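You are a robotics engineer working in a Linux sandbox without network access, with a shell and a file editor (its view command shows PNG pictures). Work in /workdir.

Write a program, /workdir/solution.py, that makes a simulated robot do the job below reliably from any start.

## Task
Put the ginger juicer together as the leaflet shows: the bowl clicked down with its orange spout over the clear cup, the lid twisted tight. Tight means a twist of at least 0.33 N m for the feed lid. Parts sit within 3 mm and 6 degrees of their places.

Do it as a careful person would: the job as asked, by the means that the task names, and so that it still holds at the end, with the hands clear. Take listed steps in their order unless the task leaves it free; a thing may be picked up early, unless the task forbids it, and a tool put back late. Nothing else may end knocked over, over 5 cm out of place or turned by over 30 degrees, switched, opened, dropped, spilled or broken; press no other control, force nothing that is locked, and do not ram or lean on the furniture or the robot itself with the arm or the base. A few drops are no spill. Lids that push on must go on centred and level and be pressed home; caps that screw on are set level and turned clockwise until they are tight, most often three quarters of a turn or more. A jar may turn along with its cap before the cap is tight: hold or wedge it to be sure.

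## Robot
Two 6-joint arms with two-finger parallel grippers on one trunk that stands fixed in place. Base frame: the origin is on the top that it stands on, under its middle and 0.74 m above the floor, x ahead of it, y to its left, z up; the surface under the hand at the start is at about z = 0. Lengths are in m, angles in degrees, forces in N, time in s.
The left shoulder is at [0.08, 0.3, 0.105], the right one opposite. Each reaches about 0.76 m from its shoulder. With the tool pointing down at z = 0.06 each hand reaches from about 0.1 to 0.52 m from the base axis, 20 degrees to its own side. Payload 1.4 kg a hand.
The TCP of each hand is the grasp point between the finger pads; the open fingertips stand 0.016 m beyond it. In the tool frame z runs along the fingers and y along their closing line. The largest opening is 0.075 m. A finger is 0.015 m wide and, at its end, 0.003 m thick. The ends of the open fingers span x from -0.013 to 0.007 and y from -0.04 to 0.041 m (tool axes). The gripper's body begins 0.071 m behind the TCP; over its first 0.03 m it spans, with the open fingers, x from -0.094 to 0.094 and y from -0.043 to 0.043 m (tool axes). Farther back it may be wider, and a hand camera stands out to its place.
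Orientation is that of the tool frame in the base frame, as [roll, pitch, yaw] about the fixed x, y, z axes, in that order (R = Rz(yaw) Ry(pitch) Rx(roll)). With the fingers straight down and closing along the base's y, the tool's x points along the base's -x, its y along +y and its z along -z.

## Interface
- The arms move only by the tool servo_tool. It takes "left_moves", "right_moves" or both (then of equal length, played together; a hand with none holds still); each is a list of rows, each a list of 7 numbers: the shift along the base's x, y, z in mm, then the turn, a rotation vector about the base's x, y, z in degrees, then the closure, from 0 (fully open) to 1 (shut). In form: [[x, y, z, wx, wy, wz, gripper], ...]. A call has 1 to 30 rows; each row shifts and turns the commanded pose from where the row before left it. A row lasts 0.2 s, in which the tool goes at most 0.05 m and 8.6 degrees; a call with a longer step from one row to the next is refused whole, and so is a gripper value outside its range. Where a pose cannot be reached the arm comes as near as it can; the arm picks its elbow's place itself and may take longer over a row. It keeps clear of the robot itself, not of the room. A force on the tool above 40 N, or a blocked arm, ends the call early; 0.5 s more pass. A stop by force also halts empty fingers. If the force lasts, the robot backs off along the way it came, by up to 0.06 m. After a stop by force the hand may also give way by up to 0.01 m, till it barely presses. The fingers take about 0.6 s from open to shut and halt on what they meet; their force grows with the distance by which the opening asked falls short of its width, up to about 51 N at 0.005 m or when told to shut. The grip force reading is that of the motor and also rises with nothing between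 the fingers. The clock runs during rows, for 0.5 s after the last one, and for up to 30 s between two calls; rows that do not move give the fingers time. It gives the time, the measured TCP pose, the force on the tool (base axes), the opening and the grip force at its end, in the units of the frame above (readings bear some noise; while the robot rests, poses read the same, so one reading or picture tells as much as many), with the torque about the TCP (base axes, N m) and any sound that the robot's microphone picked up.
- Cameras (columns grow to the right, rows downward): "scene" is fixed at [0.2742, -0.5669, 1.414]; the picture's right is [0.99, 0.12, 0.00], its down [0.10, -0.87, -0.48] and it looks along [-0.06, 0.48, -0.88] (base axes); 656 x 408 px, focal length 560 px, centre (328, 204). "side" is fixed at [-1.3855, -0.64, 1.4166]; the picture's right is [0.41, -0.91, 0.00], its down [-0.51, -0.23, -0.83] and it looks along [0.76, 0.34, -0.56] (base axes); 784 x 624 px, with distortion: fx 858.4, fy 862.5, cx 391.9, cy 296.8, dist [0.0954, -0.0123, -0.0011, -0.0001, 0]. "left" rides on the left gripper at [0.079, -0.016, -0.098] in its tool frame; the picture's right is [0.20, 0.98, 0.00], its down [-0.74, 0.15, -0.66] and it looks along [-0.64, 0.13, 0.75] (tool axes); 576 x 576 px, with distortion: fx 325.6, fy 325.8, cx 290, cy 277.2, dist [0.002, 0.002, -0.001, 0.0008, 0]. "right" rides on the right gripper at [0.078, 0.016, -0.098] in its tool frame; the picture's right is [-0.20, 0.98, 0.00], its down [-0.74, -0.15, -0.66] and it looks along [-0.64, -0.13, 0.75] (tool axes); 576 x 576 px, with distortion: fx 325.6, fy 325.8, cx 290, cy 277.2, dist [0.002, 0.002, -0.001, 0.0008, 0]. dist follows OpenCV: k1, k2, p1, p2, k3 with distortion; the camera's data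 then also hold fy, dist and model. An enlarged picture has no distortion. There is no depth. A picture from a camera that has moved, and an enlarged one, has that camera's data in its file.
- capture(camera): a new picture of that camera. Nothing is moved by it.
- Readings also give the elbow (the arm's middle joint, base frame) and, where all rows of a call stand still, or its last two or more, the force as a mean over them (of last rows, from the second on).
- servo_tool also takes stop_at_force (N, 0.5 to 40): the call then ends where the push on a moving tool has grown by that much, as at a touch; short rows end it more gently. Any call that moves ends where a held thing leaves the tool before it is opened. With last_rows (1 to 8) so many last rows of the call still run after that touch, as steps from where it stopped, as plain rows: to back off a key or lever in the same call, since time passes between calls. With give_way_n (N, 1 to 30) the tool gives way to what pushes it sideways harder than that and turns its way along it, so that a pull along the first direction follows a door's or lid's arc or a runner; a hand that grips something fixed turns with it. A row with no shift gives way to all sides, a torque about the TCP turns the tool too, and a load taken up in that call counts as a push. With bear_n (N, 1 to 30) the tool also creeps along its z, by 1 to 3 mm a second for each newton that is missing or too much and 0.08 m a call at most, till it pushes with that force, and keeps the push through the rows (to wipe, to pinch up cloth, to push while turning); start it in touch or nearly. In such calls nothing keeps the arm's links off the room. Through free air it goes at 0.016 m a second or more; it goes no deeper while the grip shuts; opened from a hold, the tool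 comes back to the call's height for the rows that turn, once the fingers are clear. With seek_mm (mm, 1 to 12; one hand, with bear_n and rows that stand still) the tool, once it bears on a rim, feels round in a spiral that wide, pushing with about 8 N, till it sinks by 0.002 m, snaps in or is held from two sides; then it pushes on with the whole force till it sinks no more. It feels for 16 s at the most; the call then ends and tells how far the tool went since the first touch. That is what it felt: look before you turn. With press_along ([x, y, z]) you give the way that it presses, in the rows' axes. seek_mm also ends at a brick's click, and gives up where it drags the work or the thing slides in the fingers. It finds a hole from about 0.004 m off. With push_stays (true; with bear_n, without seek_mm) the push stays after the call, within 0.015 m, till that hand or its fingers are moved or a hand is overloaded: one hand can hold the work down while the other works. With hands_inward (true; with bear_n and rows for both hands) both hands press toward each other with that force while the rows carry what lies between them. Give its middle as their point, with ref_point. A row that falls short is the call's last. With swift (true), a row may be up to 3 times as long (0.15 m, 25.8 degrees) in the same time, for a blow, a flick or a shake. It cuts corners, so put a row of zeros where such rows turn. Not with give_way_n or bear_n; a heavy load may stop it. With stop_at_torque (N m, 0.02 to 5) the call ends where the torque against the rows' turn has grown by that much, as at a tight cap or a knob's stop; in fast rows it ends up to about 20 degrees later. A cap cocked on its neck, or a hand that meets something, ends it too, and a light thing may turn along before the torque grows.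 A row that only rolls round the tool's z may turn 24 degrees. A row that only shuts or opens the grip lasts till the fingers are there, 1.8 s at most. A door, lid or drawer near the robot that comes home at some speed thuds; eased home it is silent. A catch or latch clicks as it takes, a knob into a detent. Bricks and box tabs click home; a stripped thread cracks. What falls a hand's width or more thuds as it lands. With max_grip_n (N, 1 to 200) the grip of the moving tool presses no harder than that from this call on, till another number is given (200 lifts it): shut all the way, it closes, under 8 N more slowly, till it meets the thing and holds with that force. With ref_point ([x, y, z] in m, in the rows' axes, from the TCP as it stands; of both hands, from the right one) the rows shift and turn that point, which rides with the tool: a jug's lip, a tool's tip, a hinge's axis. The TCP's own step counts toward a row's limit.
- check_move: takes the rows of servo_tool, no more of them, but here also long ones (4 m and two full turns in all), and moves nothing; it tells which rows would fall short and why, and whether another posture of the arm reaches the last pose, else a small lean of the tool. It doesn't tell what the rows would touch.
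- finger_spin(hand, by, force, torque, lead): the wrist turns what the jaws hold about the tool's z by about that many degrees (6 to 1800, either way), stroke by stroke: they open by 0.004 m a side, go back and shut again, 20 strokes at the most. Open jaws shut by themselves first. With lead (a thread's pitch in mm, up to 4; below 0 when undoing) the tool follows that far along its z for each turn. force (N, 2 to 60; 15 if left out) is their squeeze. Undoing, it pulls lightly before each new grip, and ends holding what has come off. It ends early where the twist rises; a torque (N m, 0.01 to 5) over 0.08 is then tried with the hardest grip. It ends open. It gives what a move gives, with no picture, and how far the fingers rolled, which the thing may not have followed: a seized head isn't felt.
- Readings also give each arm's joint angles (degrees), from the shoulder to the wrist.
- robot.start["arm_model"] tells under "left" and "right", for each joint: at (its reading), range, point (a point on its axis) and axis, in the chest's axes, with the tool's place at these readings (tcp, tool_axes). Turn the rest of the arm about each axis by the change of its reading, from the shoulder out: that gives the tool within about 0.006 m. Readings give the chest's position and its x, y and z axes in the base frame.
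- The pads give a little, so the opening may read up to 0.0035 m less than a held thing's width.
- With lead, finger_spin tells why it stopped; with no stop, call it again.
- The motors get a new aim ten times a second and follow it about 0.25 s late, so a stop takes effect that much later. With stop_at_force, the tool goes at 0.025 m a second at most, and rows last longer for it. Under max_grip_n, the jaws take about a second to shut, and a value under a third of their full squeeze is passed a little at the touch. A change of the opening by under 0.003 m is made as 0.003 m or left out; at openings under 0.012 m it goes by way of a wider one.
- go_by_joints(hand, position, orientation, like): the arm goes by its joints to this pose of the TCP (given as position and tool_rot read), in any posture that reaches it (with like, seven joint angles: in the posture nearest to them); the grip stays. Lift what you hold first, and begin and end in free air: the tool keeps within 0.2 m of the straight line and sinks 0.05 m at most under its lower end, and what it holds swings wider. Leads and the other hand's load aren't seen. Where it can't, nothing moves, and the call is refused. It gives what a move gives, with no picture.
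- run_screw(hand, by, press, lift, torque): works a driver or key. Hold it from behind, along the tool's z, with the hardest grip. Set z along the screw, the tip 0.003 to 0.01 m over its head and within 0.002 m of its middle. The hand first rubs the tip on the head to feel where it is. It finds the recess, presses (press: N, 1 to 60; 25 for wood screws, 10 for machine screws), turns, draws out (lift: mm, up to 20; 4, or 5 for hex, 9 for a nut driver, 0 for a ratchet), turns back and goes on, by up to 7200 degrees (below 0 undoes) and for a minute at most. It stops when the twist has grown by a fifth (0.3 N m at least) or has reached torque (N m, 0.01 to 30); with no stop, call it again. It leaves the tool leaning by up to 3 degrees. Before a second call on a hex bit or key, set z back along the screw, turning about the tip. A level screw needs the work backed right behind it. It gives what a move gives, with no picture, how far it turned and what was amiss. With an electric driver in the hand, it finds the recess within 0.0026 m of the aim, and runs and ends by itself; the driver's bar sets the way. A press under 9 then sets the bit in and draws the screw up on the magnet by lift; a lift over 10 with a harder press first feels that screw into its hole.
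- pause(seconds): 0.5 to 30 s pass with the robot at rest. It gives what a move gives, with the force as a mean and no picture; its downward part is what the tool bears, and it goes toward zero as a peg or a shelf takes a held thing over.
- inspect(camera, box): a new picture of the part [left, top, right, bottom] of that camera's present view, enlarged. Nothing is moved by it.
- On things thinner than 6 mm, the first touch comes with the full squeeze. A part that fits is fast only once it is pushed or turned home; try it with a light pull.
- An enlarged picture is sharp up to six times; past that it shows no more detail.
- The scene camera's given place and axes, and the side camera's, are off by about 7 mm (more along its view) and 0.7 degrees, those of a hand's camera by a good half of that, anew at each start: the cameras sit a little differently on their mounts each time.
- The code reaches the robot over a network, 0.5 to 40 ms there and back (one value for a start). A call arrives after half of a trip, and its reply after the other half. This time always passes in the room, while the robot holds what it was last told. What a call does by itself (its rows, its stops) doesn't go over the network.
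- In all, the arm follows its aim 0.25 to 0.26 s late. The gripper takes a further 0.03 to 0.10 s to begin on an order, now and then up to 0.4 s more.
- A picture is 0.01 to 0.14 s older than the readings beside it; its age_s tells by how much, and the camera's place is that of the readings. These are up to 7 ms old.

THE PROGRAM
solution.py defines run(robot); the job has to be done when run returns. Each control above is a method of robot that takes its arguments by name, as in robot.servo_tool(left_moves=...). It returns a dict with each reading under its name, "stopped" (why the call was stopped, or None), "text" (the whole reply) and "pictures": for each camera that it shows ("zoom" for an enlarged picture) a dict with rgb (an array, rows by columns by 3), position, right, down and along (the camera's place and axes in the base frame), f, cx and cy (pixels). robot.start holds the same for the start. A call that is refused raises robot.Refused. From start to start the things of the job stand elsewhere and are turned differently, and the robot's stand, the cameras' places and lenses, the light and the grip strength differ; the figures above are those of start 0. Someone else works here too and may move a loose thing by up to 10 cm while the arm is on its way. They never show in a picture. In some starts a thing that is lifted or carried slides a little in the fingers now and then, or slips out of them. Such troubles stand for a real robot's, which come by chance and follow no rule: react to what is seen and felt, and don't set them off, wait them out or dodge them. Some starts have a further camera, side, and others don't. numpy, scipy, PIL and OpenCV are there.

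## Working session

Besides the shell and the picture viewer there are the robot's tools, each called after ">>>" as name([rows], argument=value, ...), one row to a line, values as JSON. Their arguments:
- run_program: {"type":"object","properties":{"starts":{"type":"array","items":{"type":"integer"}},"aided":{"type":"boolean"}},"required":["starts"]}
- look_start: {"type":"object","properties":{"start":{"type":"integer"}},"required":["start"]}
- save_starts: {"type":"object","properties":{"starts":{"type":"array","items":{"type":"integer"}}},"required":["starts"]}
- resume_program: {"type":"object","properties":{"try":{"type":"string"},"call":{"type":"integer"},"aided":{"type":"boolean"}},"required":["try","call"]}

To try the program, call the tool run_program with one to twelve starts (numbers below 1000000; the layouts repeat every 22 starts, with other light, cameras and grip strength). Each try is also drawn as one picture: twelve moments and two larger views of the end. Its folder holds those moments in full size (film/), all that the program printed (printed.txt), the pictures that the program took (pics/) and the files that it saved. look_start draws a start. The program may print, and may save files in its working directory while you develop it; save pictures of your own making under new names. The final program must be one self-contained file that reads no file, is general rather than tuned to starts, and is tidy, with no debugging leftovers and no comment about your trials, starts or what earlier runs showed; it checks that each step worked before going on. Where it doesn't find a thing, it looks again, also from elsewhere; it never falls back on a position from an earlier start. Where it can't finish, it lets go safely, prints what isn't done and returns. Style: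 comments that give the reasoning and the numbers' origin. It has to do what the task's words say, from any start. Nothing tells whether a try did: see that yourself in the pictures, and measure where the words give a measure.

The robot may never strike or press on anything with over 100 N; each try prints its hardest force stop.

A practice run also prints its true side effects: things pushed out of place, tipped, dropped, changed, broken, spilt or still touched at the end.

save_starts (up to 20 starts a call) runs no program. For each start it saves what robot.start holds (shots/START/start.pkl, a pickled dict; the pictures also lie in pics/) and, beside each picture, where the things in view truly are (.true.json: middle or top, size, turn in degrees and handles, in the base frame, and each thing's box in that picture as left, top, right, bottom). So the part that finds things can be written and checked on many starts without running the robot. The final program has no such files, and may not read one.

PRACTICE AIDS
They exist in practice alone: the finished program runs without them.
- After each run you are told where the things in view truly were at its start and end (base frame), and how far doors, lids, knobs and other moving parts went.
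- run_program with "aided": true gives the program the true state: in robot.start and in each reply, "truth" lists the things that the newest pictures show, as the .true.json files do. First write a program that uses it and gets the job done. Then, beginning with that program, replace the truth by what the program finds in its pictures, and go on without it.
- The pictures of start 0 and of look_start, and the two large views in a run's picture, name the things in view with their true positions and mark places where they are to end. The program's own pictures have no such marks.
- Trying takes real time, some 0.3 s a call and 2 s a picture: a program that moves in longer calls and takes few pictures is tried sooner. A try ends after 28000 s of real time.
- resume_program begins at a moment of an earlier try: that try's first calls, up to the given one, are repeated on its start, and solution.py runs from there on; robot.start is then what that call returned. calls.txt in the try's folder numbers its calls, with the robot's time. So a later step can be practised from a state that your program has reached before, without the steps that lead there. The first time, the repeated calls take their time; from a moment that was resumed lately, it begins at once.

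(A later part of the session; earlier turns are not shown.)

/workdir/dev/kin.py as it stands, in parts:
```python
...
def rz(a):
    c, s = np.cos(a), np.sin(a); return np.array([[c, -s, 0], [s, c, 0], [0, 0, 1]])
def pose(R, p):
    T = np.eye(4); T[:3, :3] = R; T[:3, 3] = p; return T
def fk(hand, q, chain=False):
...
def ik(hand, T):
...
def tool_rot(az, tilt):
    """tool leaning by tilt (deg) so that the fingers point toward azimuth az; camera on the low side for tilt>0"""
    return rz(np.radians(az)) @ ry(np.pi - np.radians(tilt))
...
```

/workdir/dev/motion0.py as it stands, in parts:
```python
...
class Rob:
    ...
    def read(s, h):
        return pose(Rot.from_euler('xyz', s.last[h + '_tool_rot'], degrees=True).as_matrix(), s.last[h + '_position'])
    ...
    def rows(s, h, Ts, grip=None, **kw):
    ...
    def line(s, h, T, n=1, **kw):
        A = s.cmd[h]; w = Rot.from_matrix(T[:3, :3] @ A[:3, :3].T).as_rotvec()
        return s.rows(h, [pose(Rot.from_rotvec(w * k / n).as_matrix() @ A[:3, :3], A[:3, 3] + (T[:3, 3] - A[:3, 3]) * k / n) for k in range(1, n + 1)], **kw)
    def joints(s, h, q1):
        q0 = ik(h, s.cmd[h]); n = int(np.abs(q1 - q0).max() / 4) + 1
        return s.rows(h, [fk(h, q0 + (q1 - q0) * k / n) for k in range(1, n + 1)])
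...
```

View /tmp/a.png

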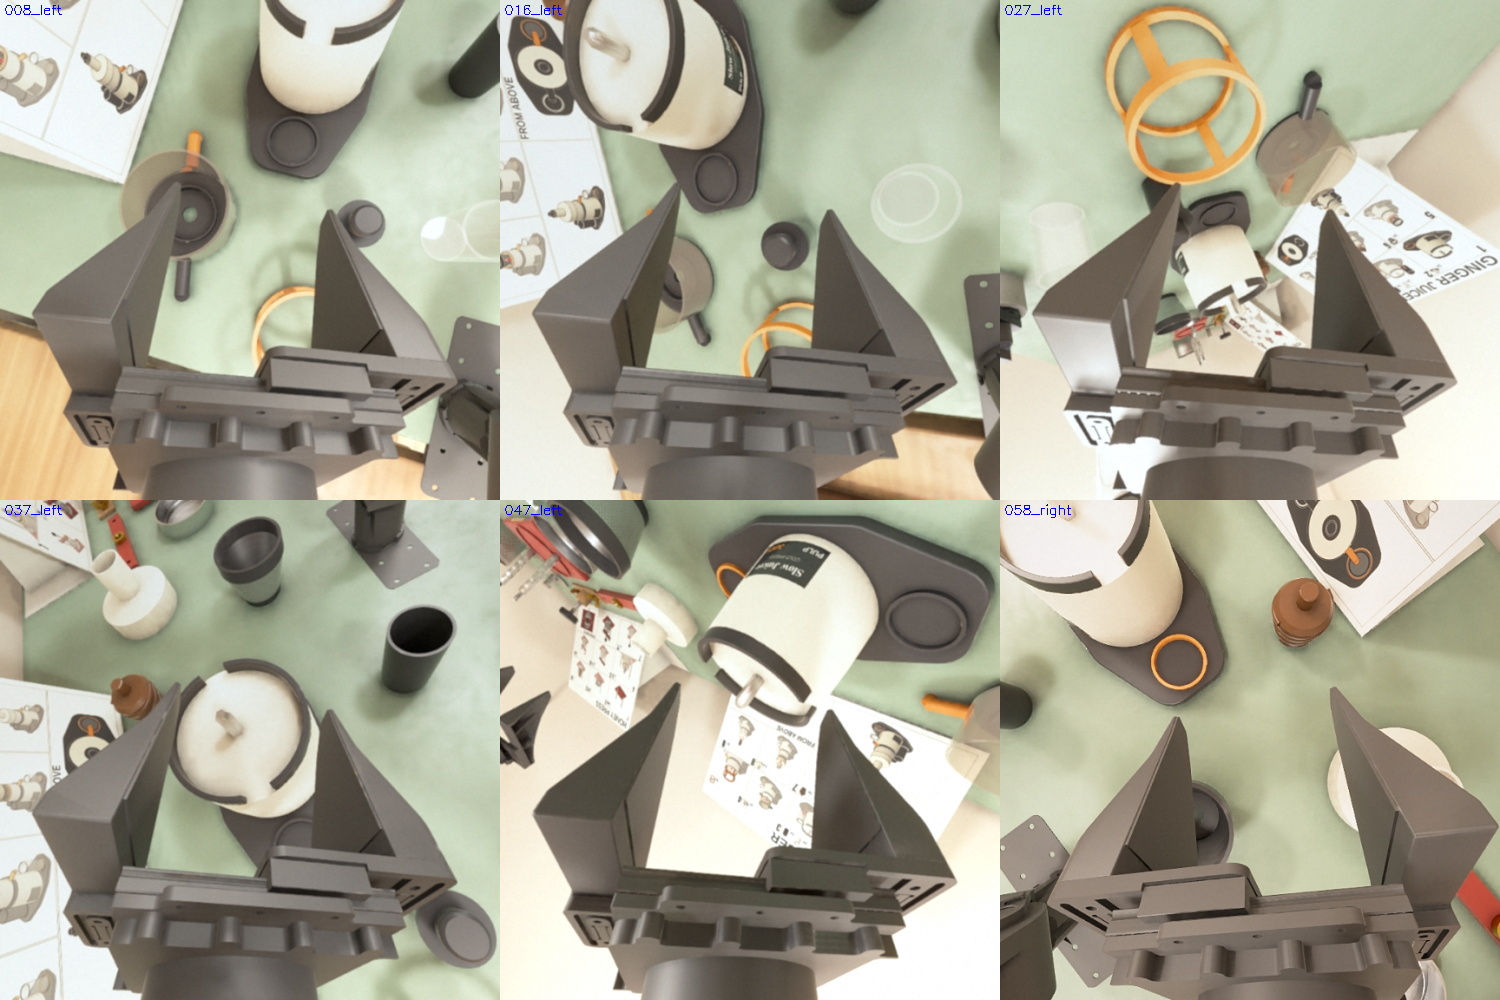

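View /tmp/b.png

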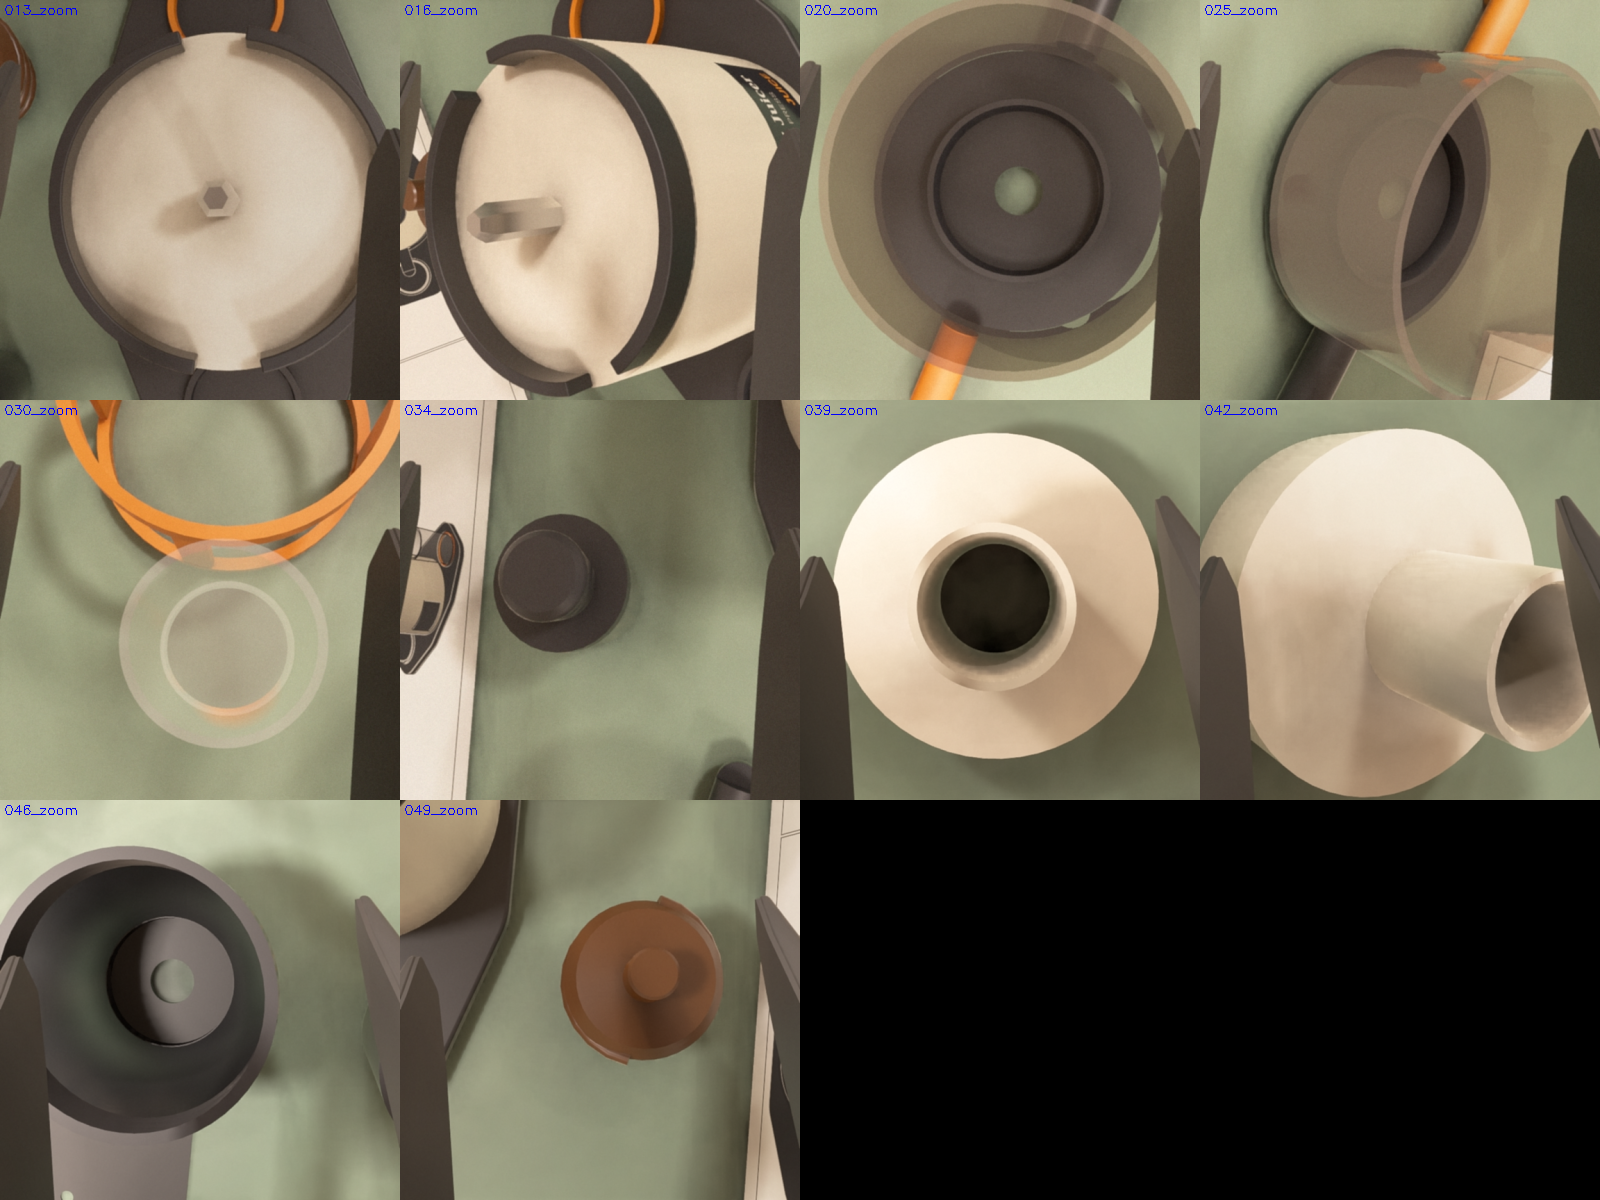

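```bash
cd /workdir/dev; cat > e5.py <<'EOF'
def run(robot):
    import pickle
    R = Rob(robot); out = []
    def rec(h, tag):
        out.append((tag, h, R.cmd[h].copy(), R.read(h), np.r_[R.last[h + '_wrist_force'], R.last[h + '_moment']]))
        print(tag, 'dq', np.round(ik(h, R.cmd[h]) - ik(h, R.read(h)), 2), 'dp', np.round((R.cmd[h] - R.read(h))[:3, 3] * 1000, 1), out[-1][-1], 'z', R.read(h)[2, 3])
    def go(h, T, tag, n=3, **kw):
        R.line(h, T, n, **kw); R.rows(h, [R.cmd[h]] * 4); rec(h, tag)
    h = 'left'
    R.rows(h, [R.cmd[h]] * 4, grip=1); rec(h, 'start')
    T = pose(tool_rot(0, 30), [0.40, 0.3, 0.2]); go(h, T, 'up', 8)
    for k in range(2):
        q0 = ik(h, T)
        for sg in (1, -1, 1, -1):
            R.joints(h, q0 + 4 * sg); R.joints(h, q0); R.rows(h, [R.cmd[h]] * 5); rec(h, f'from {sg}')
        if k == 0:
            R.last = robot.go_by_joints(hand=h, position=list(map(float, T[:3, 3])), orientation=list(map(float, Rot.from_matrix(T[:3, :3]).as_euler('xyz', degrees=True))))
            print(R.last['text']); R.cmd[h] = T; rec(h, 'gbj')
    for az, tilt in ((0, 30), (60, 25)):
        P = np.array([0.40, 0.3, 0.06]); Rr = tool_rot(az, tilt); go(h, pose(Rr, P), 'low', 10)
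        for z in np.arange(0.03, -0.07, -0.008):
            go(h, pose(Rr, [0.40, 0.3, z]), f'z {z:.3f}')
            if abs(out[-1][-1][2]) > 24: break
        for d in ([.015, 0, 0], [-.015, 0, 0], [0, .015, 0], [0, -.015, 0]):
            go(h, pose(Rr, np.add([0.40, 0.3, z], d)), f'side {d}')
        for a in (6, -6):
            go(h, pose(Rr @ rz(np.radians(a)), [0.40, 0.3, z]), f'roll {a}')
        go(h, pose(Rr, P), 'low', 10)
    Rr = tool_rot(0, 30); go(h, pose(Rr, P), 'low', 10)
    R.line(h, pose(Rr, [0.4, 0.3, -0.05]), 25, stop_at_force=8); print(R.last['text']); rec(h, 'stopped')
    R.rows(h, [R.cmd[h]] * 5); rec(h, 'idle')
    go(h, T, 'up', 10)
    for sg in (1, -1, 1, -1):
        R.joints(h, q0 + 4 * sg); R.joints(h, q0); R.rows(h, [R.cmd[h]] * 5); rec(h, f'from {sg}')
    go(h, pose(Rr, [0.4, 0.3, 0.025]), 'low', 10)
    R.last = robot.servo_tool(left_moves=[[0, 0, 0, 0, 0, 0, 1]] * 20, bear_n=15, press_along=[0, 0, -1]); print(R.last['text']); rec(h, 'bear')
    R.rows(h, [R.cmd[h]] * 5); rec(h, 'idle')
    go(h, T, 'up', 10)
    for sg in (1, -1, 1, -1):
        R.joints(h, q0 + 4 * sg); R.joints(h, q0); R.rows(h, [R.cmd[h]] * 5); rec(h, f'from {sg}')
    pickle.dump(out, open('k.pkl', 'wb'))
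EOF
cat kin.py motion0.py e5.py > ../solution.py
python3 - <<'EOF'
import json,glob,pickle,numpy as np
for s in range(20):
    TR={t['name']:t for f in glob.glob(f'/workdir/shots/{s}/pics/*.true.json') for t in json.load(open(f))['things']}
    d=min((np.hypot(t['centre'][0]-.4,t['centre'][1]-.3),n) for n,t in TR.items())
    S=pickle.load(open(f'/workdir/shots/{s}/start.pkl','rb'))
    print(s,round(d[0],3),d[1],S['chest position'],S['arm_model']['left']['tcp'] if 'tcp' in S['arm_model']['left'] else '', list(S['pictures']))
EOF
```

```text
0 0.065 juicer bowl [-0.0001, 0.0, 0.105] [0.3975, 0.2944, 0.0122] ['scene', 'right', 'left', 'side']
1 0.098 juicer bowl [0.0001, -0.0001, 0.1049] [0.3971, 0.2942, 0.0119] ['scene', 'right', 'left', 'side']
2 0.07 juicer bowl [0.0, -0.0002, 0.1051] [0.3972, 0.294, 0.0119] ['scene', 'right', 'left', 'side']
3 0.018 juicer bowl [0.0, 0.0, 0.105] [0.3979, 0.2939, 0.0182] ['scene', 'right', 'left', 'side']
4 0.092 juicer bowl [0.0, -0.0, 0.1051] [0.3976, 0.2941, 0.0134] ['scene', 'right', 'left', 'side']
5 0.119 juicer bowl [-0.0, -0.0001, 0.1048] [0.3975, 0.2949, 0.0336] ['scene', 'right', 'left', 'side']
6 0.103 juicer bowl [0.0, 0.0, 0.1049] [0.3971, 0.2939, 0.0122] ['scene', 'right', 'left', 'side']
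7 0.023 juicer bowl [-0.0002, -0.0001, 0.1049] [0.395, 0.2943, 0.0218] ['scene', 'right', 'left', 'side']
8 0.132 juicer bowl [-0.0, 0.0001, 0.1051] [0.3972, 0.2939, 0.0124] ['scene', 'right', 'left', 'side']
9 0.088 juicer bowl [-0.0001, -0.0001, 0.1051] [0.398, 0.293, 0.0117] ['scene', 'right', 'left', 'side']
10 0.041 juicer bowl [-0.0001, 0.0001, 0.1051] [0.397, 0.2942, 0.0125] ['scene', 'right', 'left', 'side']
11 0.04 juicer bowl [0.0001, -0.0001, 0.1048] [0.3972, 0.2936, 0.0127] ['scene', 'right', 'left', 'side']
12 0.104 juicer bowl [0.0002, -0.0001, 0.1051] [0.3969, 0.2942, 0.0089] ['scene', 'right', 'left', 'side']
13 0.096 juicer bowl [0.0, 0.0, 0.105] [0.397, 0.2937, 0.0123] ['scene', 'right', 'left', 'side']
14 0.042 juicer bowl [0.0, 0.0, 0.1051] [0.3978, 0.2938, 0.0119] ['scene', 'right', 'left', 'side']
15 0.117 juicer bowl [-0.0001, -0.0003, 0.1051] [0.3972, 0.2944, 0.0126] ['scene', 'right', 'left', 'side']
16 0.057 juicer bowl [-0.0, -0.0001, 0.1048] [0.3973, 0.2937, 0.0128] ['scene', 'right', 'left', 'side']
17 0.16 juicer bowl [0.0, 0.0, 0.1051] [0.3957, 0.2946, 0.0156] ['scene', 'right', 'left', 'side']
18 0.077 juicer bowl [0.0001, 0.0001, 0.105] [0.3971, 0.2936, 0.0103] ['scene', 'right', 'left', 'side']
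19 0.129 juicer bowl [-0.0001, 0.0001, 0.1051] [0.3978, 0.2938, 0.0054] ['scene', 'right', 'left', 'side']
```

>>> run_program(starts=[17], aided=true)

```text
start 17: the program ran to its end; ended at 160 s after 118 calls; force stops 1, the hardest at 43 N; side effects: none; picture: runs/007_start17/film.png
truly, at the start (base frame, m): pulp cup middle [0.094, 0.102, 0.04], turned 38.0 degrees; juice cup middle [0.158, 0.332, 0.04], turned 106.0 degrees; wiper cage middle [0.168, 0.458, 0.035], turned -33.0 degrees; cone strainer middle [0.132, -0.072, 0.04], turned 134.0 degrees; juicer auger middle [0.461, 0.021, 0.041], turned -94.0 degrees; juicer pusher middle [0.448, 0.133, 0.042], turned 91.0 degrees; juicer bowl middle [0.431, 0.457, 0.033], turned -174.0 degrees; feed lid middle [0.488, -0.159, 0.05], turned 154.0 degrees; juicer base middle [0.33, 0.145, 0.076], turned -90.0 degrees; cross bar middle [0.44, -0.42, 0.012], turned -87.0 degrees; drip pan middle [0.281, -0.396, 0.015], turned -65.0 degrees; juicer leaflet middle [0.612, 0.161, 0.133], turned -90.0 degrees; honey press frame middle [0.33, -0.605, 0.08], turned -90.0 degrees; spindle rest middle [0.462, -0.635, 0.02], turned -90.0 degrees; honey press leaflet middle [0.619, -0.605, 0.133], turned -90.0 degrees
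truly, at the end (base frame, m): pulp cup middle [0.094, 0.102, 0.04], turned 38.0 degrees; juice cup middle [0.158, 0.332, 0.04], turned 106.0 degrees; wiper cage middle [0.168, 0.458, 0.035], turned -33.0 degrees; cone strainer middle [0.132, -0.072, 0.04], turned 134.0 degrees; juicer auger middle [0.461, 0.021, 0.041], turned -94.0 degrees; juicer pusher middle [0.448, 0.133, 0.042], turned 91.0 degrees; juicer bowl middle [0.431, 0.457, 0.033], turned -174.0 degrees; feed lid middle [0.488, -0.159, 0.05], turned 154.0 degrees; cross bar middle [0.44, -0.42, 0.012], turned -87.0 degrees; drip pan middle [0.281, -0.396, 0.015], turned -65.0 degrees; juicer base middle [0.33, 0.144, 0.076], turned -90.0 degrees; juicer leaflet middle [0.612, 0.161, 0.133], turned -90.0 degrees; honey press frame middle [0.33, -0.605, 0.08], turned -90.0 degrees; spindle rest middle [0.462, -0.635, 0.02], turned -90.0 degrees; honey press leaflet middle [0.619, -0.605, 0.133], turned -90.0 degrees
-0.16  0.08] z 0.0084
idle dq [ 0.04  0.03 -0.01 -0.02  0.02  0.03] dp [ 0.1 -0.2 -0.1] [-0.9  -0.7  -0.6   0.02 -0.08  0.08] z 0.0085
up dq [ 0.27  0.51 -0.73  0.02  0.73  0.06] dp [2.9 0.5 1.3] [-4.5  -0.7  -4.8  -0.06 -0.07  0.04] z 0.1987
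from 1 dq [ 0.06 -0.41 -0.89 -1.2   0.12  0.23] dp [ 6.9 -0.2  8.9] [-0.8  -1.5  -1.8   0.05  0.09  0.11] z 0.1911
from -1 dq [ 0.64  0.6   0.91 -0.12  1.1   1.14] dp [-1.1 -1.5 -8.4] [-0.6   0.4   2.1  -0.02 -0.1  -0.13] z 0.2084
from 1 dq [ 0.1  -0.58 -0.87 -1.35 -0.05  0.09] dp [ 7.2 -0.8  9.9] [-0.2  -1.4  -1.8   0.01  0.1   0.11] z 0.1901
from -1 dq [0.66 0.5  0.89 0.2  1.11 1.16] dp [-2.5 -1.6 -8.2] [ 1.2   1.6   2.4  -0.01 -0.13 -0.07] z 0.2082
low dq [ 0.57  0.83  0.82 -1.36  1.09  1.01] dp [-0.5 -1.  -7.1] [-1.1   0.    2.7  -0.05  0.07 -0.05] z 0.0321
time: 140.9
left_position: [0.3999, 0.3013, 0.0078]
left_tool_rot: [-179.5, 30.4, 179.4]
left_wrist_force: [-5.8, 1.2, 16.9]
left_mean force: [-4.41, 0.89, 14.47]
left_moment: [0.01, -0.05, -0.06]
left_width: 0.0
left_finger_force: 0.1
left_joint angles: [-0.6, 4.5, 0.0, 130.6, 14.5, 88.9, -1.0]
left_elbow: [0.101, 0.3001, 0.3679]
right_position: [0.3987, -0.295, 0.1266]
right_tool_rot: [179.4, -0.1, 179.8]
right_wrist_force: [0.2, 0.2, -0.2]
right_mean force: [-0.16, 0.06, -0.13]
right_moment: [0.04, 0.01, 0.0]
right_width: 0.075
right_finger_force: 0.2
right_joint angles: [0.5, 25.1, 0.0, 73.5, 81.5, 89.4, 0.7]
right_elbow: [0.192, -0.299, 0.3439]
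left joints allow a turn about the tool's z of: [120.0, -120.0]
chest position: [0.0, 0.0, 0.1051]
chest axes: [[1.0, 0.0, 0.0002], [0.0, 1.0, 0.0002], [-0.0002, -0.0002, 1.0]]
stops so far: 1, the hardest at 43 N
bear dq [ 0.63 -1.72 -2.76  4.87  1.12  1.06] dp [ 0.1 -1.3 17.2] [-5.8   1.2  16.9   0.01 -0.05 -0.06] z 0.0078
idle dq [ 0.63 -1.72 -2.76  4.87  1.12  1.06] dp [ 0.1 -1.3 17.2] [-7.1   0.9  16.6  -0.02 -0.03 -0.08] z 0.0078
up dq [  0.59   0.76 -10.97   8.9    1.07   1.05] dp [ 1.8 -1.2 46.3] [-1.    0.6  -4.7  -0.03 -0.09 -0.05] z 0.1537
from 1 dq [  0.11   0.63 -10.72   7.39  -0.2    0.01] dp [ 6.9 -1.2 47.5] [-0.3  -1.4  -2.8   0.01  0.12  0.08] z 0.1525
from -1 dq [ 0.59  2.01 -9.38  8.95  1.18  1.27] dp [-2.9 -1.1 29.9] [ 0.2   0.8   1.8   0.   -0.06 -0.08] z 0.1701
from 1 dq [  0.17   0.44 -10.32   7.08  -0.18   0.24] dp [ 6.5 -1.7 46.7] [-1.4  -0.6  -2.4   0.06  0.1   0.06] z 0.1533
from -1 dq [ 0.8   1.85 -9.15  8.98  1.13  1.19] dp [-4.  -2.4 29.4] [ 0.4   0.8   1.8  -0.01 -0.06 -0.07] z 0.1706
```

```bash
cd /workdir; grep -v -E '^(right_|chest|left_(elbow|joint|width|finger)|left joints|stops so)' runs/007_start17/printed.txt | cut -c1-200 | head -110
```

```text
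start dq [-0.07 -0.    0.   -0.   -0.    0.03] dp [0.  0.4 0. ] [ 0.1  -0.3  -0.1   0.01  0.01  0.02] z 0.1206
up dq [-0.28 -0.98  0.89 -0.91  0.17 -0.59] dp [-0.6  2.6  1.7] [ 4.8  -0.5   3.3  -0.08  0.12  0.02] z 0.1983
from 1 dq [-0.07 -0.82 -0.71 -0.77 -0.52 -0.41] dp [ 4.  -0.8  9.6] [-0.5  -1.4  -2.9   0.07  0.08  0.1 ] z 0.1904
from -1 dq [0.32 0.59 0.36 0.95 0.43 0.53] dp [-3.8 -1.1 -6.8] [ 0.5   2.6   1.1  -0.02 -0.09 -0.08] z 0.2068
from 1 dq [-0.35 -0.54 -1.11 -0.56 -0.89 -0.75] dp [ 4.8  0.  10. ] [-0.1  -0.6  -2.8   0.05  0.09  0.1 ] z 0.19
from -1 dq [0.21 0.37 0.93 0.49 0.31 0.35] dp [-4.  -0.6 -8.2] [ 0.2   1.1   2.   -0.05 -0.09 -0.07] z 0.2082
time: 19.7
left_position: [0.404, 0.3006, 0.2081]
left_tool_rot: [-179.9, 31.8, 179.8]
left_wrist_force: [0.6, -0.2, 1.8]
left_moment: [-0.03, -0.08, -0.03]
gbj dq [0.21 0.38 0.9  0.52 0.31 0.35] dp [-4.  -0.6 -8.1] [ 0.6  -0.2   1.8  -0.03 -0.08 -0.03] z 0.2081
from 1 dq [-0.24 -0.55 -0.95 -0.91 -0.75 -0.48] dp [ 5.7 -0.4  9.6] [-0.4  -0.9  -3.1   0.03  0.08  0.09] z 0.1904
from -1 dq [0.14 0.33 0.8  0.57 0.39 0.46] dp [-4.  -0.1 -7.3] [ 0.9   1.6   3.1   0.   -0.05 -0.08] z 0.2073
from 1 dq [-0.34 -0.81 -0.69 -1.01 -0.79 -0.57] dp [4.9 0.1 9.7] [-0.4  -0.4  -4.    0.03  0.09  0.07] z 0.1903
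from -1 dq [0.51 0.68 0.59 0.52 0.83 0.69] dp [-2.6 -1.2 -8. ] [-0.4   1.2   1.5  -0.06 -0.1  -0.13] z 0.208
low dq [ 0.33  0.61  1.01 -0.93  0.72  0.54] dp [-2.1 -0.3 -7.8] [ 0.8   2.3   3.8  -0.01  0.09 -0.1 ] z 0.0678
z 0.030 dq [ 0.29  0.8   0.82 -0.92  0.7   0.51] dp [-2.1 -0.1 -7.6] [ 0.9   2.6   4.2  -0.02  0.11 -0.11] z 0.0376
z 0.022 dq [ 0.31  0.62  1.04 -0.97  0.71  0.53] dp [-3.2 -0.2 -7.7] [ 0.6   0.8   3.5  -0.02  0.1  -0.06] z 0.0297
z 0.014 dq [ 0.29  0.87  0.84 -0.91  0.7   0.51] dp [-2.8 -0.1 -8. ] [-0.3   0.8   4.   -0.06  0.14 -0.03] z 0.022
z 0.006 dq [ 0.29  0.7   0.82 -0.82  0.7   0.51] dp [-3.  -0.1 -7. ] [ 0.2   1.5   3.9  -0.05  0.1  -0.09] z 0.013
z -0.002 dq [ 0.29  1.13  1.15 -1.79  0.7   0.51] dp [-2.2 -0.1 -9.7] [-1.2   0.7   8.3  -0.06  0.07 -0.07] z 0.0077
z -0.010 dq [ 0.22  2.3   1.96 -3.66  0.56  0.44] dp [ -2.2   0.  -17.6] [-2.9   1.2  15.1  -0.09 -0.01 -0.11] z 0.0076
z -0.018 dq [ 0.22  3.72  2.33 -5.05  0.57  0.44] dp [ -2.1   0.  -25.3] [-8.    1.6  21.2  -0.02 -0.05 -0.08] z 0.0073
z -0.026 dq [ 0.18  4.73  2.49 -6.23  0.55  0.41] dp [ -1.1   0.2 -29.9] [-12.7    1.6   27.1   -0.04  -0.14  -0.11] z 0.0039
side [0.015, 0, 0] dq [ 0.28  6.44  1.14 -8.39  0.69  0.51] dp [ 13.3  -0.1 -30.9] [-22.8    0.7   30.    -0.09  -0.42  -0.05] z 0.0049
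side [-0.015, 0, 0] dq [ 0.2   4.02  2.53 -2.25  0.58  0.41] dp [-15.9   0.2 -31.3] [-7.7   1.1  23.   -0.03 -0.11 -0.05] z 0.0053
side [0, 0.015, 0] dq [-0.54  5.38  1.06 -4.36  2.66 -1.7 ] dp [ -0.8  12.2 -29.2] [-19.6   -2.6   25.1   -0.08  -0.38   0.07] z 0.0032
side [0, -0.015, 0] dq [ 0.98  5.42  1.33 -4.76 -2.09  1.64] dp [ -1.  -13.1 -30.1] [-18.     4.7   25.5   -0.09  -0.38  -0.17] z 0.0041
roll 6 dq [-0.32  5.18  1.66 -4.91 -1.06 -0.73] dp [ -1.8  -0.6 -30.1] [-18.6   -1.1   24.7   -0.14  -0.38   0.05] z 0.0041
roll -6 dq [-0.09  5.15  1.57 -4.71 -0.3   0.82] dp [ -2.   -1.  -29.7] [-15.6   -0.7   25.5    0.02  -0.25  -0.05] z 0.0037
low dq [ 0.39 -0.88 -1.47  1.25  0.15 -0.45] dp [ 3.8 -1.5 11.3] [ 0.6   0.5  -3.8   0.   -0.09  0.04] z 0.0487
low dq [ 1.69  1.91 -2.33 -8.41 -5.05 12.73] dp [ 54.  -32.4  -3.5] [-13.6   14.5    3.1   -1.63  -0.42  -1.86] z 0.0635
z 0.030 dq [  2.58   3.3    1.28 -13.48  -3.04  13.04] dp [ 54.4 -31.2 -24.3] [-7.4  18.   18.2  -3.52  0.11 -1.7 ] z 0.0543
z 0.022 dq [  2.86   3.73   2.18 -14.52  -1.86  13.53] dp [ 53.3 -29.4 -29.3] [-5.6  19.9  22.5  -4.21  0.18 -1.71] z 0.0513
z 0.014 dq [  3.45   4.47   2.56 -15.04  -0.18  14.37] dp [ 52.6 -27.9 -33.4] [-4.9  22.3  26.5  -4.99  0.36 -1.76] z 0.0474
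side [0.015, 0, 0] dq [  3.35   4.61   0.79 -15.41   1.74  16.54] dp [ 65.3 -23.8 -27.9] [-10.7   22.5   22.9   -4.89  -0.01  -1.97] z 0.0419
side [-0.015, 0, 0] dq [  4.25   3.87   3.47 -12.01   1.47  14.28] dp [ 35.4 -25.9 -31.8] [-1.   25.8  27.9  -5.38  0.71 -1.87] z 0.0458
side [0, 0.015, 0] dq [  2.15   4.28   1.12 -12.71   3.94  12.87] dp [ 50.   -6.6 -23.6] [-11.5   17.2   22.4   -4.54  -0.08  -1.8 ] z 0.0376
STOP stopped in row 3 (left hand): the force on the tool passed its limit at 43 N (the readings are from after the stop); the commanded pose is now the measured one
side [0, -0.015, 0] dq [0.57 0.08 0.01 0.02 0.49 0.16] dp [ 0.1 -1.5 -0.2] [ 2.    0.1   1.6  -0.08  0.07 -0.09] z 0.0449
roll 6 dq [  4.06   4.46   1.48 -12.01   2.99  12.01] dp [ 44.2 -21.5 -27.6] [-5.6  23.3  25.   -4.8   0.68 -1.58] z 0.0416
roll -6 dq [  4.22   4.31   1.72 -12.61   2.9   19.89] dp [ 51.4 -24.1 -26.7] [-5.8  27.8  26.9  -5.74 -0.08 -2.69] z 0.0407
low dq [ 2.62  1.54 -3.42 -7.63 -3.5  11.66] dp [ 56.9 -32.2   4.1] [-16.    15.4    0.3   -1.29  -0.52  -1.8 ] z 0.0559
low dq [ 0.07 -2.1   1.4  -1.18  0.62 -1.08] dp [-1.1  2.2  5.6] [ 5.5  -0.2   0.7   0.05  0.11  0.13] z 0.0544
STOP stopped in row 16 (left hand): the force on the tool changed by as much as was asked; the commanded pose now lies on the row's line, as far along as the tool got
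time: 113.4
left_position: [0.4026, 0.2981, 0.0084]
left_tool_rot: [-178.7, 29.5, -178.6]
left_wrist_force: [-2.7, -1.0, 0.1]
left_moment: [0.02, -0.16, 0.08]
stopped in row 16 (left hand): the force on the tool changed by as much as was asked; the commanded pose now lies on the row's line, as far along as the tool got
stopped dq [0. 0. 0. 0. 0. 0.] dp [0. 0. 0.] [-2.7  -1.    0.1   0.02 -0.16  0.08] z 0.0084
idle dq [ 0.04  0.03 -0.01 -0.02  0.02  0.03] dp [ 0.1 -0.2 -0.1] [-0.9  -0.7  -0.6   0.02 -0.08  0.08] z 0.0085
up dq [ 0.27  0.51 -0.73  0.02  0.73  0.06] dp [2.9 0.5 1.3] [-4.5  -0.7  -4.8  -0.06 -0.07  0.04] z 0.1987
from 1 dq [ 0.06 -0.41 -0.89 -1.2   0.12  0.23] dp [ 6.9 -0.2  8.9] [-0.8  -1.5  -1.8   0.05  0.09  0.11] z 0.1911
from -1 dq [ 0.64  0.6   0.91 -0.12  1.1   1.14] dp [-1.1 -1.5 -8.4] [-0.6   0.4   2.1  -0.02 -0.1  -0.13] z 0.2084
from 1 dq [ 0.1  -0.58 -0.87 -1.35 -0.05  0.09] dp [ 7.2 -0.8  9.9] [-0.2  -1.4  -1.8   0.01  0.1   0.11] z 0.1901
from -1 dq [0.66 0.5  0.89 0.2  1.11 1.16] dp [-2.5 -1.6 -8.2] [ 1.2   1.6   2.4  -0.01 -0.13 -0.07] z 0.2082
low dq [ 0.57  0.83  0.82 -1.36  1.09  1.01] dp [-0.5 -1.  -7.1] [-1.1   0.    2.7  -0.05  0.07 -0.05] z 0.0321
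time: 140.9
left_position: [0.3999, 0.3013, 0.0078]
left_tool_rot: [-179.5, 30.4, 179.4]
left_wrist_force: [-5.8, 1.2, 16.9]
left_mean force: [-4.41, 0.89, 14.47]
left_moment: [0.01, -0.05, -0.06]
bear dq [ 0.63 -1.72 -2.76  4.87  1.12  1.06] dp [ 0.1 -1.3 17.2] [-5.8   1.2  16.9   0.01 -0.05 -0.06] z 0.0078
idle dq [ 0.63 -1.72 -2.76  4.87  1.12  1.06] dp [ 0.1 -1.3 17.2] [-7.1   0.9  16.6  -0.02 -0.03 -0.08] z 0.0078
up dq [  0.59   0.76 -10.97   8.9    1.07   1.05] dp [ 1.8 -1.2 46.3] [-1.    0.6  -4.7  -0.03 -0.09 -0.05] z 0.1537
from 1 dq [  0.11   0.63 -10.72   7.39  -0.2    0.01] dp [ 6.9 -1.2 47.5] [-0.3  -1.4  -2.8   0.01  0.12  0.08] z 0.1525
from -1 dq [ 0.59  2.01 -9.38  8.95  1.18  1.27] dp [-2.9 -1.1 29.9] [ 0.2   0.8   1.8   0.   -0.06 -0.08] z 0.1701
from 1 dq [  0.17   0.44 -10.32   7.08  -0.18   0.24] dp [ 6.5 -1.7 46.7] [-1.4  -0.6  -2.4   0.06  0.1   0.06] z 0.1533
from -1 dq [ 0.8   1.85 -9.15  8.98  1.13  1.19] dp [-4.  -2.4 29.4] [ 0.4   0.8   1.8  -0.01 -0.06 -0.07] z 0.1706
```

```bash
cd /workdir/dev; cat > k1.py <<'EOF'
import pickle
from kin import *
np.set_printoptions(precision=3, suppress=True, linewidth=200)
O=pickle.load(open('../runs/007_start17/k.pkl','rb'))
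n=[o[0] for o in O].index('stopped'); A=[];B=[]
for tag,h,C,T,W in O[:n]:
    q=ik(h,T); _,P,ax=fk(h,q,True); J=np.c_[np.cross(ax,T[:3,3]-P),ax]
    A.append(np.radians(ik(h,C)-q)); B.append(-J@W)
A,B=np.array(A),np.array(B)
for j in range(6):
    k=(A[:,j]@B[:,j])/(A[:,j]@A[:,j]); print(j,k,(B[:,j]-k*A[:,j]).std())
EOF
python3 k1.py
```

```text
0 77.79500282442565 0.29013855061173
1 76.93255250191748 0.9629076800423091
2 83.2930125063158 0.5882293627498708
3 10.17483878011592 0.7623284950306514
4 10.010670859913429 0.2901829304930931
5 9.996296265292246 0.09004176590858733
```

```bash
cd /workdir/dev; cat >> k1.py <<'EOF'
for o,a,b in zip(O,A,B): print(o[0][:18].ljust(18),(a*[80,80,80,10,10,10]).round(2),b.round(2))
EOF
python3 k1.py | tail -40
```

```text
5 9.996296265292246 0.09004176590858733
start              [-0.1 -0.   0.  -0.  -0.   0. ] [-0.08 -0.04 -0.01  0.02  0.04 -0.03]
up                 [-0.39 -1.37  1.24 -0.16  0.03 -0.1 ] [-0.14  0.49  1.77  1.25  0.14 -0.08]
from 1             [-0.09 -1.14 -1.   -0.13 -0.09 -0.07] [-0.37 -0.95 -1.09 -0.41  0.13 -0.12]
from -1            [0.45 0.83 0.5  0.17 0.07 0.09] [ 0.81  0.39  0.54  0.31 -0.37  0.17]
from 1             [-0.48 -0.75 -1.56 -0.1  -0.16 -0.13] [-0.1  -0.96 -1.   -0.32  0.01 -0.09]
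from -1            [0.29 0.52 1.3  0.09 0.05 0.06] [ 0.31  0.72  0.79  0.31 -0.1   0.08]
gbj                [0.29 0.53 1.26 0.09 0.05 0.06] [-0.1   0.6   0.77  0.38  0.08  0.  ]
from 1             [-0.34 -0.76 -1.33 -0.16 -0.13 -0.08] [-0.21 -1.02 -1.14 -0.4   0.09 -0.11]
from -1            [0.2  0.46 1.11 0.1  0.07 0.08] [ 0.47  0.96  1.23  0.53 -0.22  0.14]
from 1             [-0.47 -1.13 -0.96 -0.18 -0.14 -0.1 ] [-0.06 -1.32 -1.43 -0.47  0.01 -0.07]
from -1            [0.72 0.95 0.82 0.09 0.14 0.12] [ 0.28  0.62  0.54  0.14 -0.08  0.13]
low                [ 0.46  0.86  1.41 -0.16  0.13  0.09] [ 0.69  1.16  1.4   0.42 -0.32  0.18]
z 0.030            [ 0.41  1.11  1.15 -0.16  0.12  0.09] [ 0.78  1.3   1.52  0.46 -0.35  0.2 ]
z 0.022            [ 0.43  0.87  1.45 -0.17  0.12  0.09] [ 0.21  1.08  1.2   0.34 -0.08  0.07]
z 0.014            [ 0.41  1.21  1.17 -0.16  0.12  0.09] [ 0.24  1.13  0.99  0.13 -0.06  0.03]
z 0.006            [ 0.41  0.97  1.14 -0.14  0.12  0.09] [ 0.42  1.18  1.16  0.28 -0.16  0.12]
z -0.002           [ 0.41  1.57  1.61 -0.31  0.12  0.09] [ 0.17  2.49  1.99  0.35 -0.02  0.06]
z -0.010           [ 0.3   3.21  2.73 -0.64  0.1   0.08] [ 0.3   4.59  3.49  0.62 -0.05  0.1 ]
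z -0.018           [ 0.31  5.19  3.25 -0.88  0.1   0.08] [ 0.47  6.1   3.54  0.05 -0.18  0.12]
z -0.026           [ 0.25  6.61  3.48 -1.09  0.1   0.07] [ 0.43  7.56  3.61 -0.43 -0.14  0.14]
side [0.015, 0, 0] [ 0.4   9.    1.59 -1.46  0.12  0.09] [ 0.19  7.79  0.98 -2.49  0.03  0.02]
side [-0.015, 0, 0 [ 0.27  5.61  3.53 -0.39  0.1   0.07] [ 0.32  6.72  4.42  0.67 -0.1   0.07]
side [0, 0.015, 0] [-0.75  7.51  1.48 -0.76  0.46 -0.3 ] [-0.76  6.42  0.74 -1.83  0.7  -0.26]
side [0, -0.015, 0 [ 1.36  7.56  1.85 -0.83 -0.37  0.29] [ 1.4   6.73  1.46 -1.45 -0.82  0.35]
roll 6             [-0.45  7.23  2.31 -0.86 -0.19 -0.13] [-0.31  6.46  1.07 -1.62  0.09 -0.16]
roll -6            [-0.12  7.2   2.19 -0.82 -0.05  0.14] [-0.27  6.88  2.25 -0.99  0.21  0.03]
low                [ 0.54 -1.23 -2.05  0.22  0.03 -0.08] [ 0.21 -1.08 -0.91 -0.07 -0.1  -0.01]
low                [ 2.36  2.66 -3.26 -1.47 -0.88  2.22] [ 2.73  0.73 -3.13 -2.96 -0.74  2.23]
z 0.030            [ 3.6   4.6   1.79 -2.35 -0.53  2.28] [ 3.67  4.42  1.57 -2.25 -0.09  2.32]
z 0.022            [ 3.99  5.2   3.04 -2.54 -0.32  2.36] [ 4.16  5.59  3.02 -1.94  0.16  2.36]
z 0.014            [ 4.82  6.24  3.57 -2.62 -0.03  2.51] [ 4.79  6.5   3.99 -1.96  0.5   2.49]
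side [0.015, 0, 0] [ 4.67  6.43  1.1  -2.69  0.3   2.89] [ 4.8   5.57  1.43 -3.16  0.54  2.92]
side [-0.015, 0, 0 [ 5.93  5.4   4.84 -2.1   0.26  2.49] [ 5.63  6.79  5.58 -1.01  0.45  2.33]
side [0, 0.015, 0] [ 3.    5.97  1.57 -2.22  0.69  2.25] [ 3.44  5.35  1.44 -2.92  1.3   2.32]
side [0, -0.015, 0 [0.79 0.11 0.02 0.   0.09 0.03] [-0.11  0.48  0.93  0.39  0.03  0.06]
roll 6             [ 5.68  6.23  2.07 -2.1   0.52  2.1 ] [ 5.43  5.91  3.2  -2.3   0.38  2.35]
roll -6            [ 5.89  6.02  2.41 -2.2   0.51  3.47] [ 5.47  6.94  4.37 -1.57  0.61  3.19]
low                [ 3.66  2.15 -4.77 -1.33 -0.61  2.03] [ 3.07 -0.17 -4.49 -3.4  -1.15  2.28]
low                [ 0.1  -2.94  1.96 -0.21  0.11 -0.19] [ 0.07  0.39  1.84  1.22 -0.08 -0.1 ]
```

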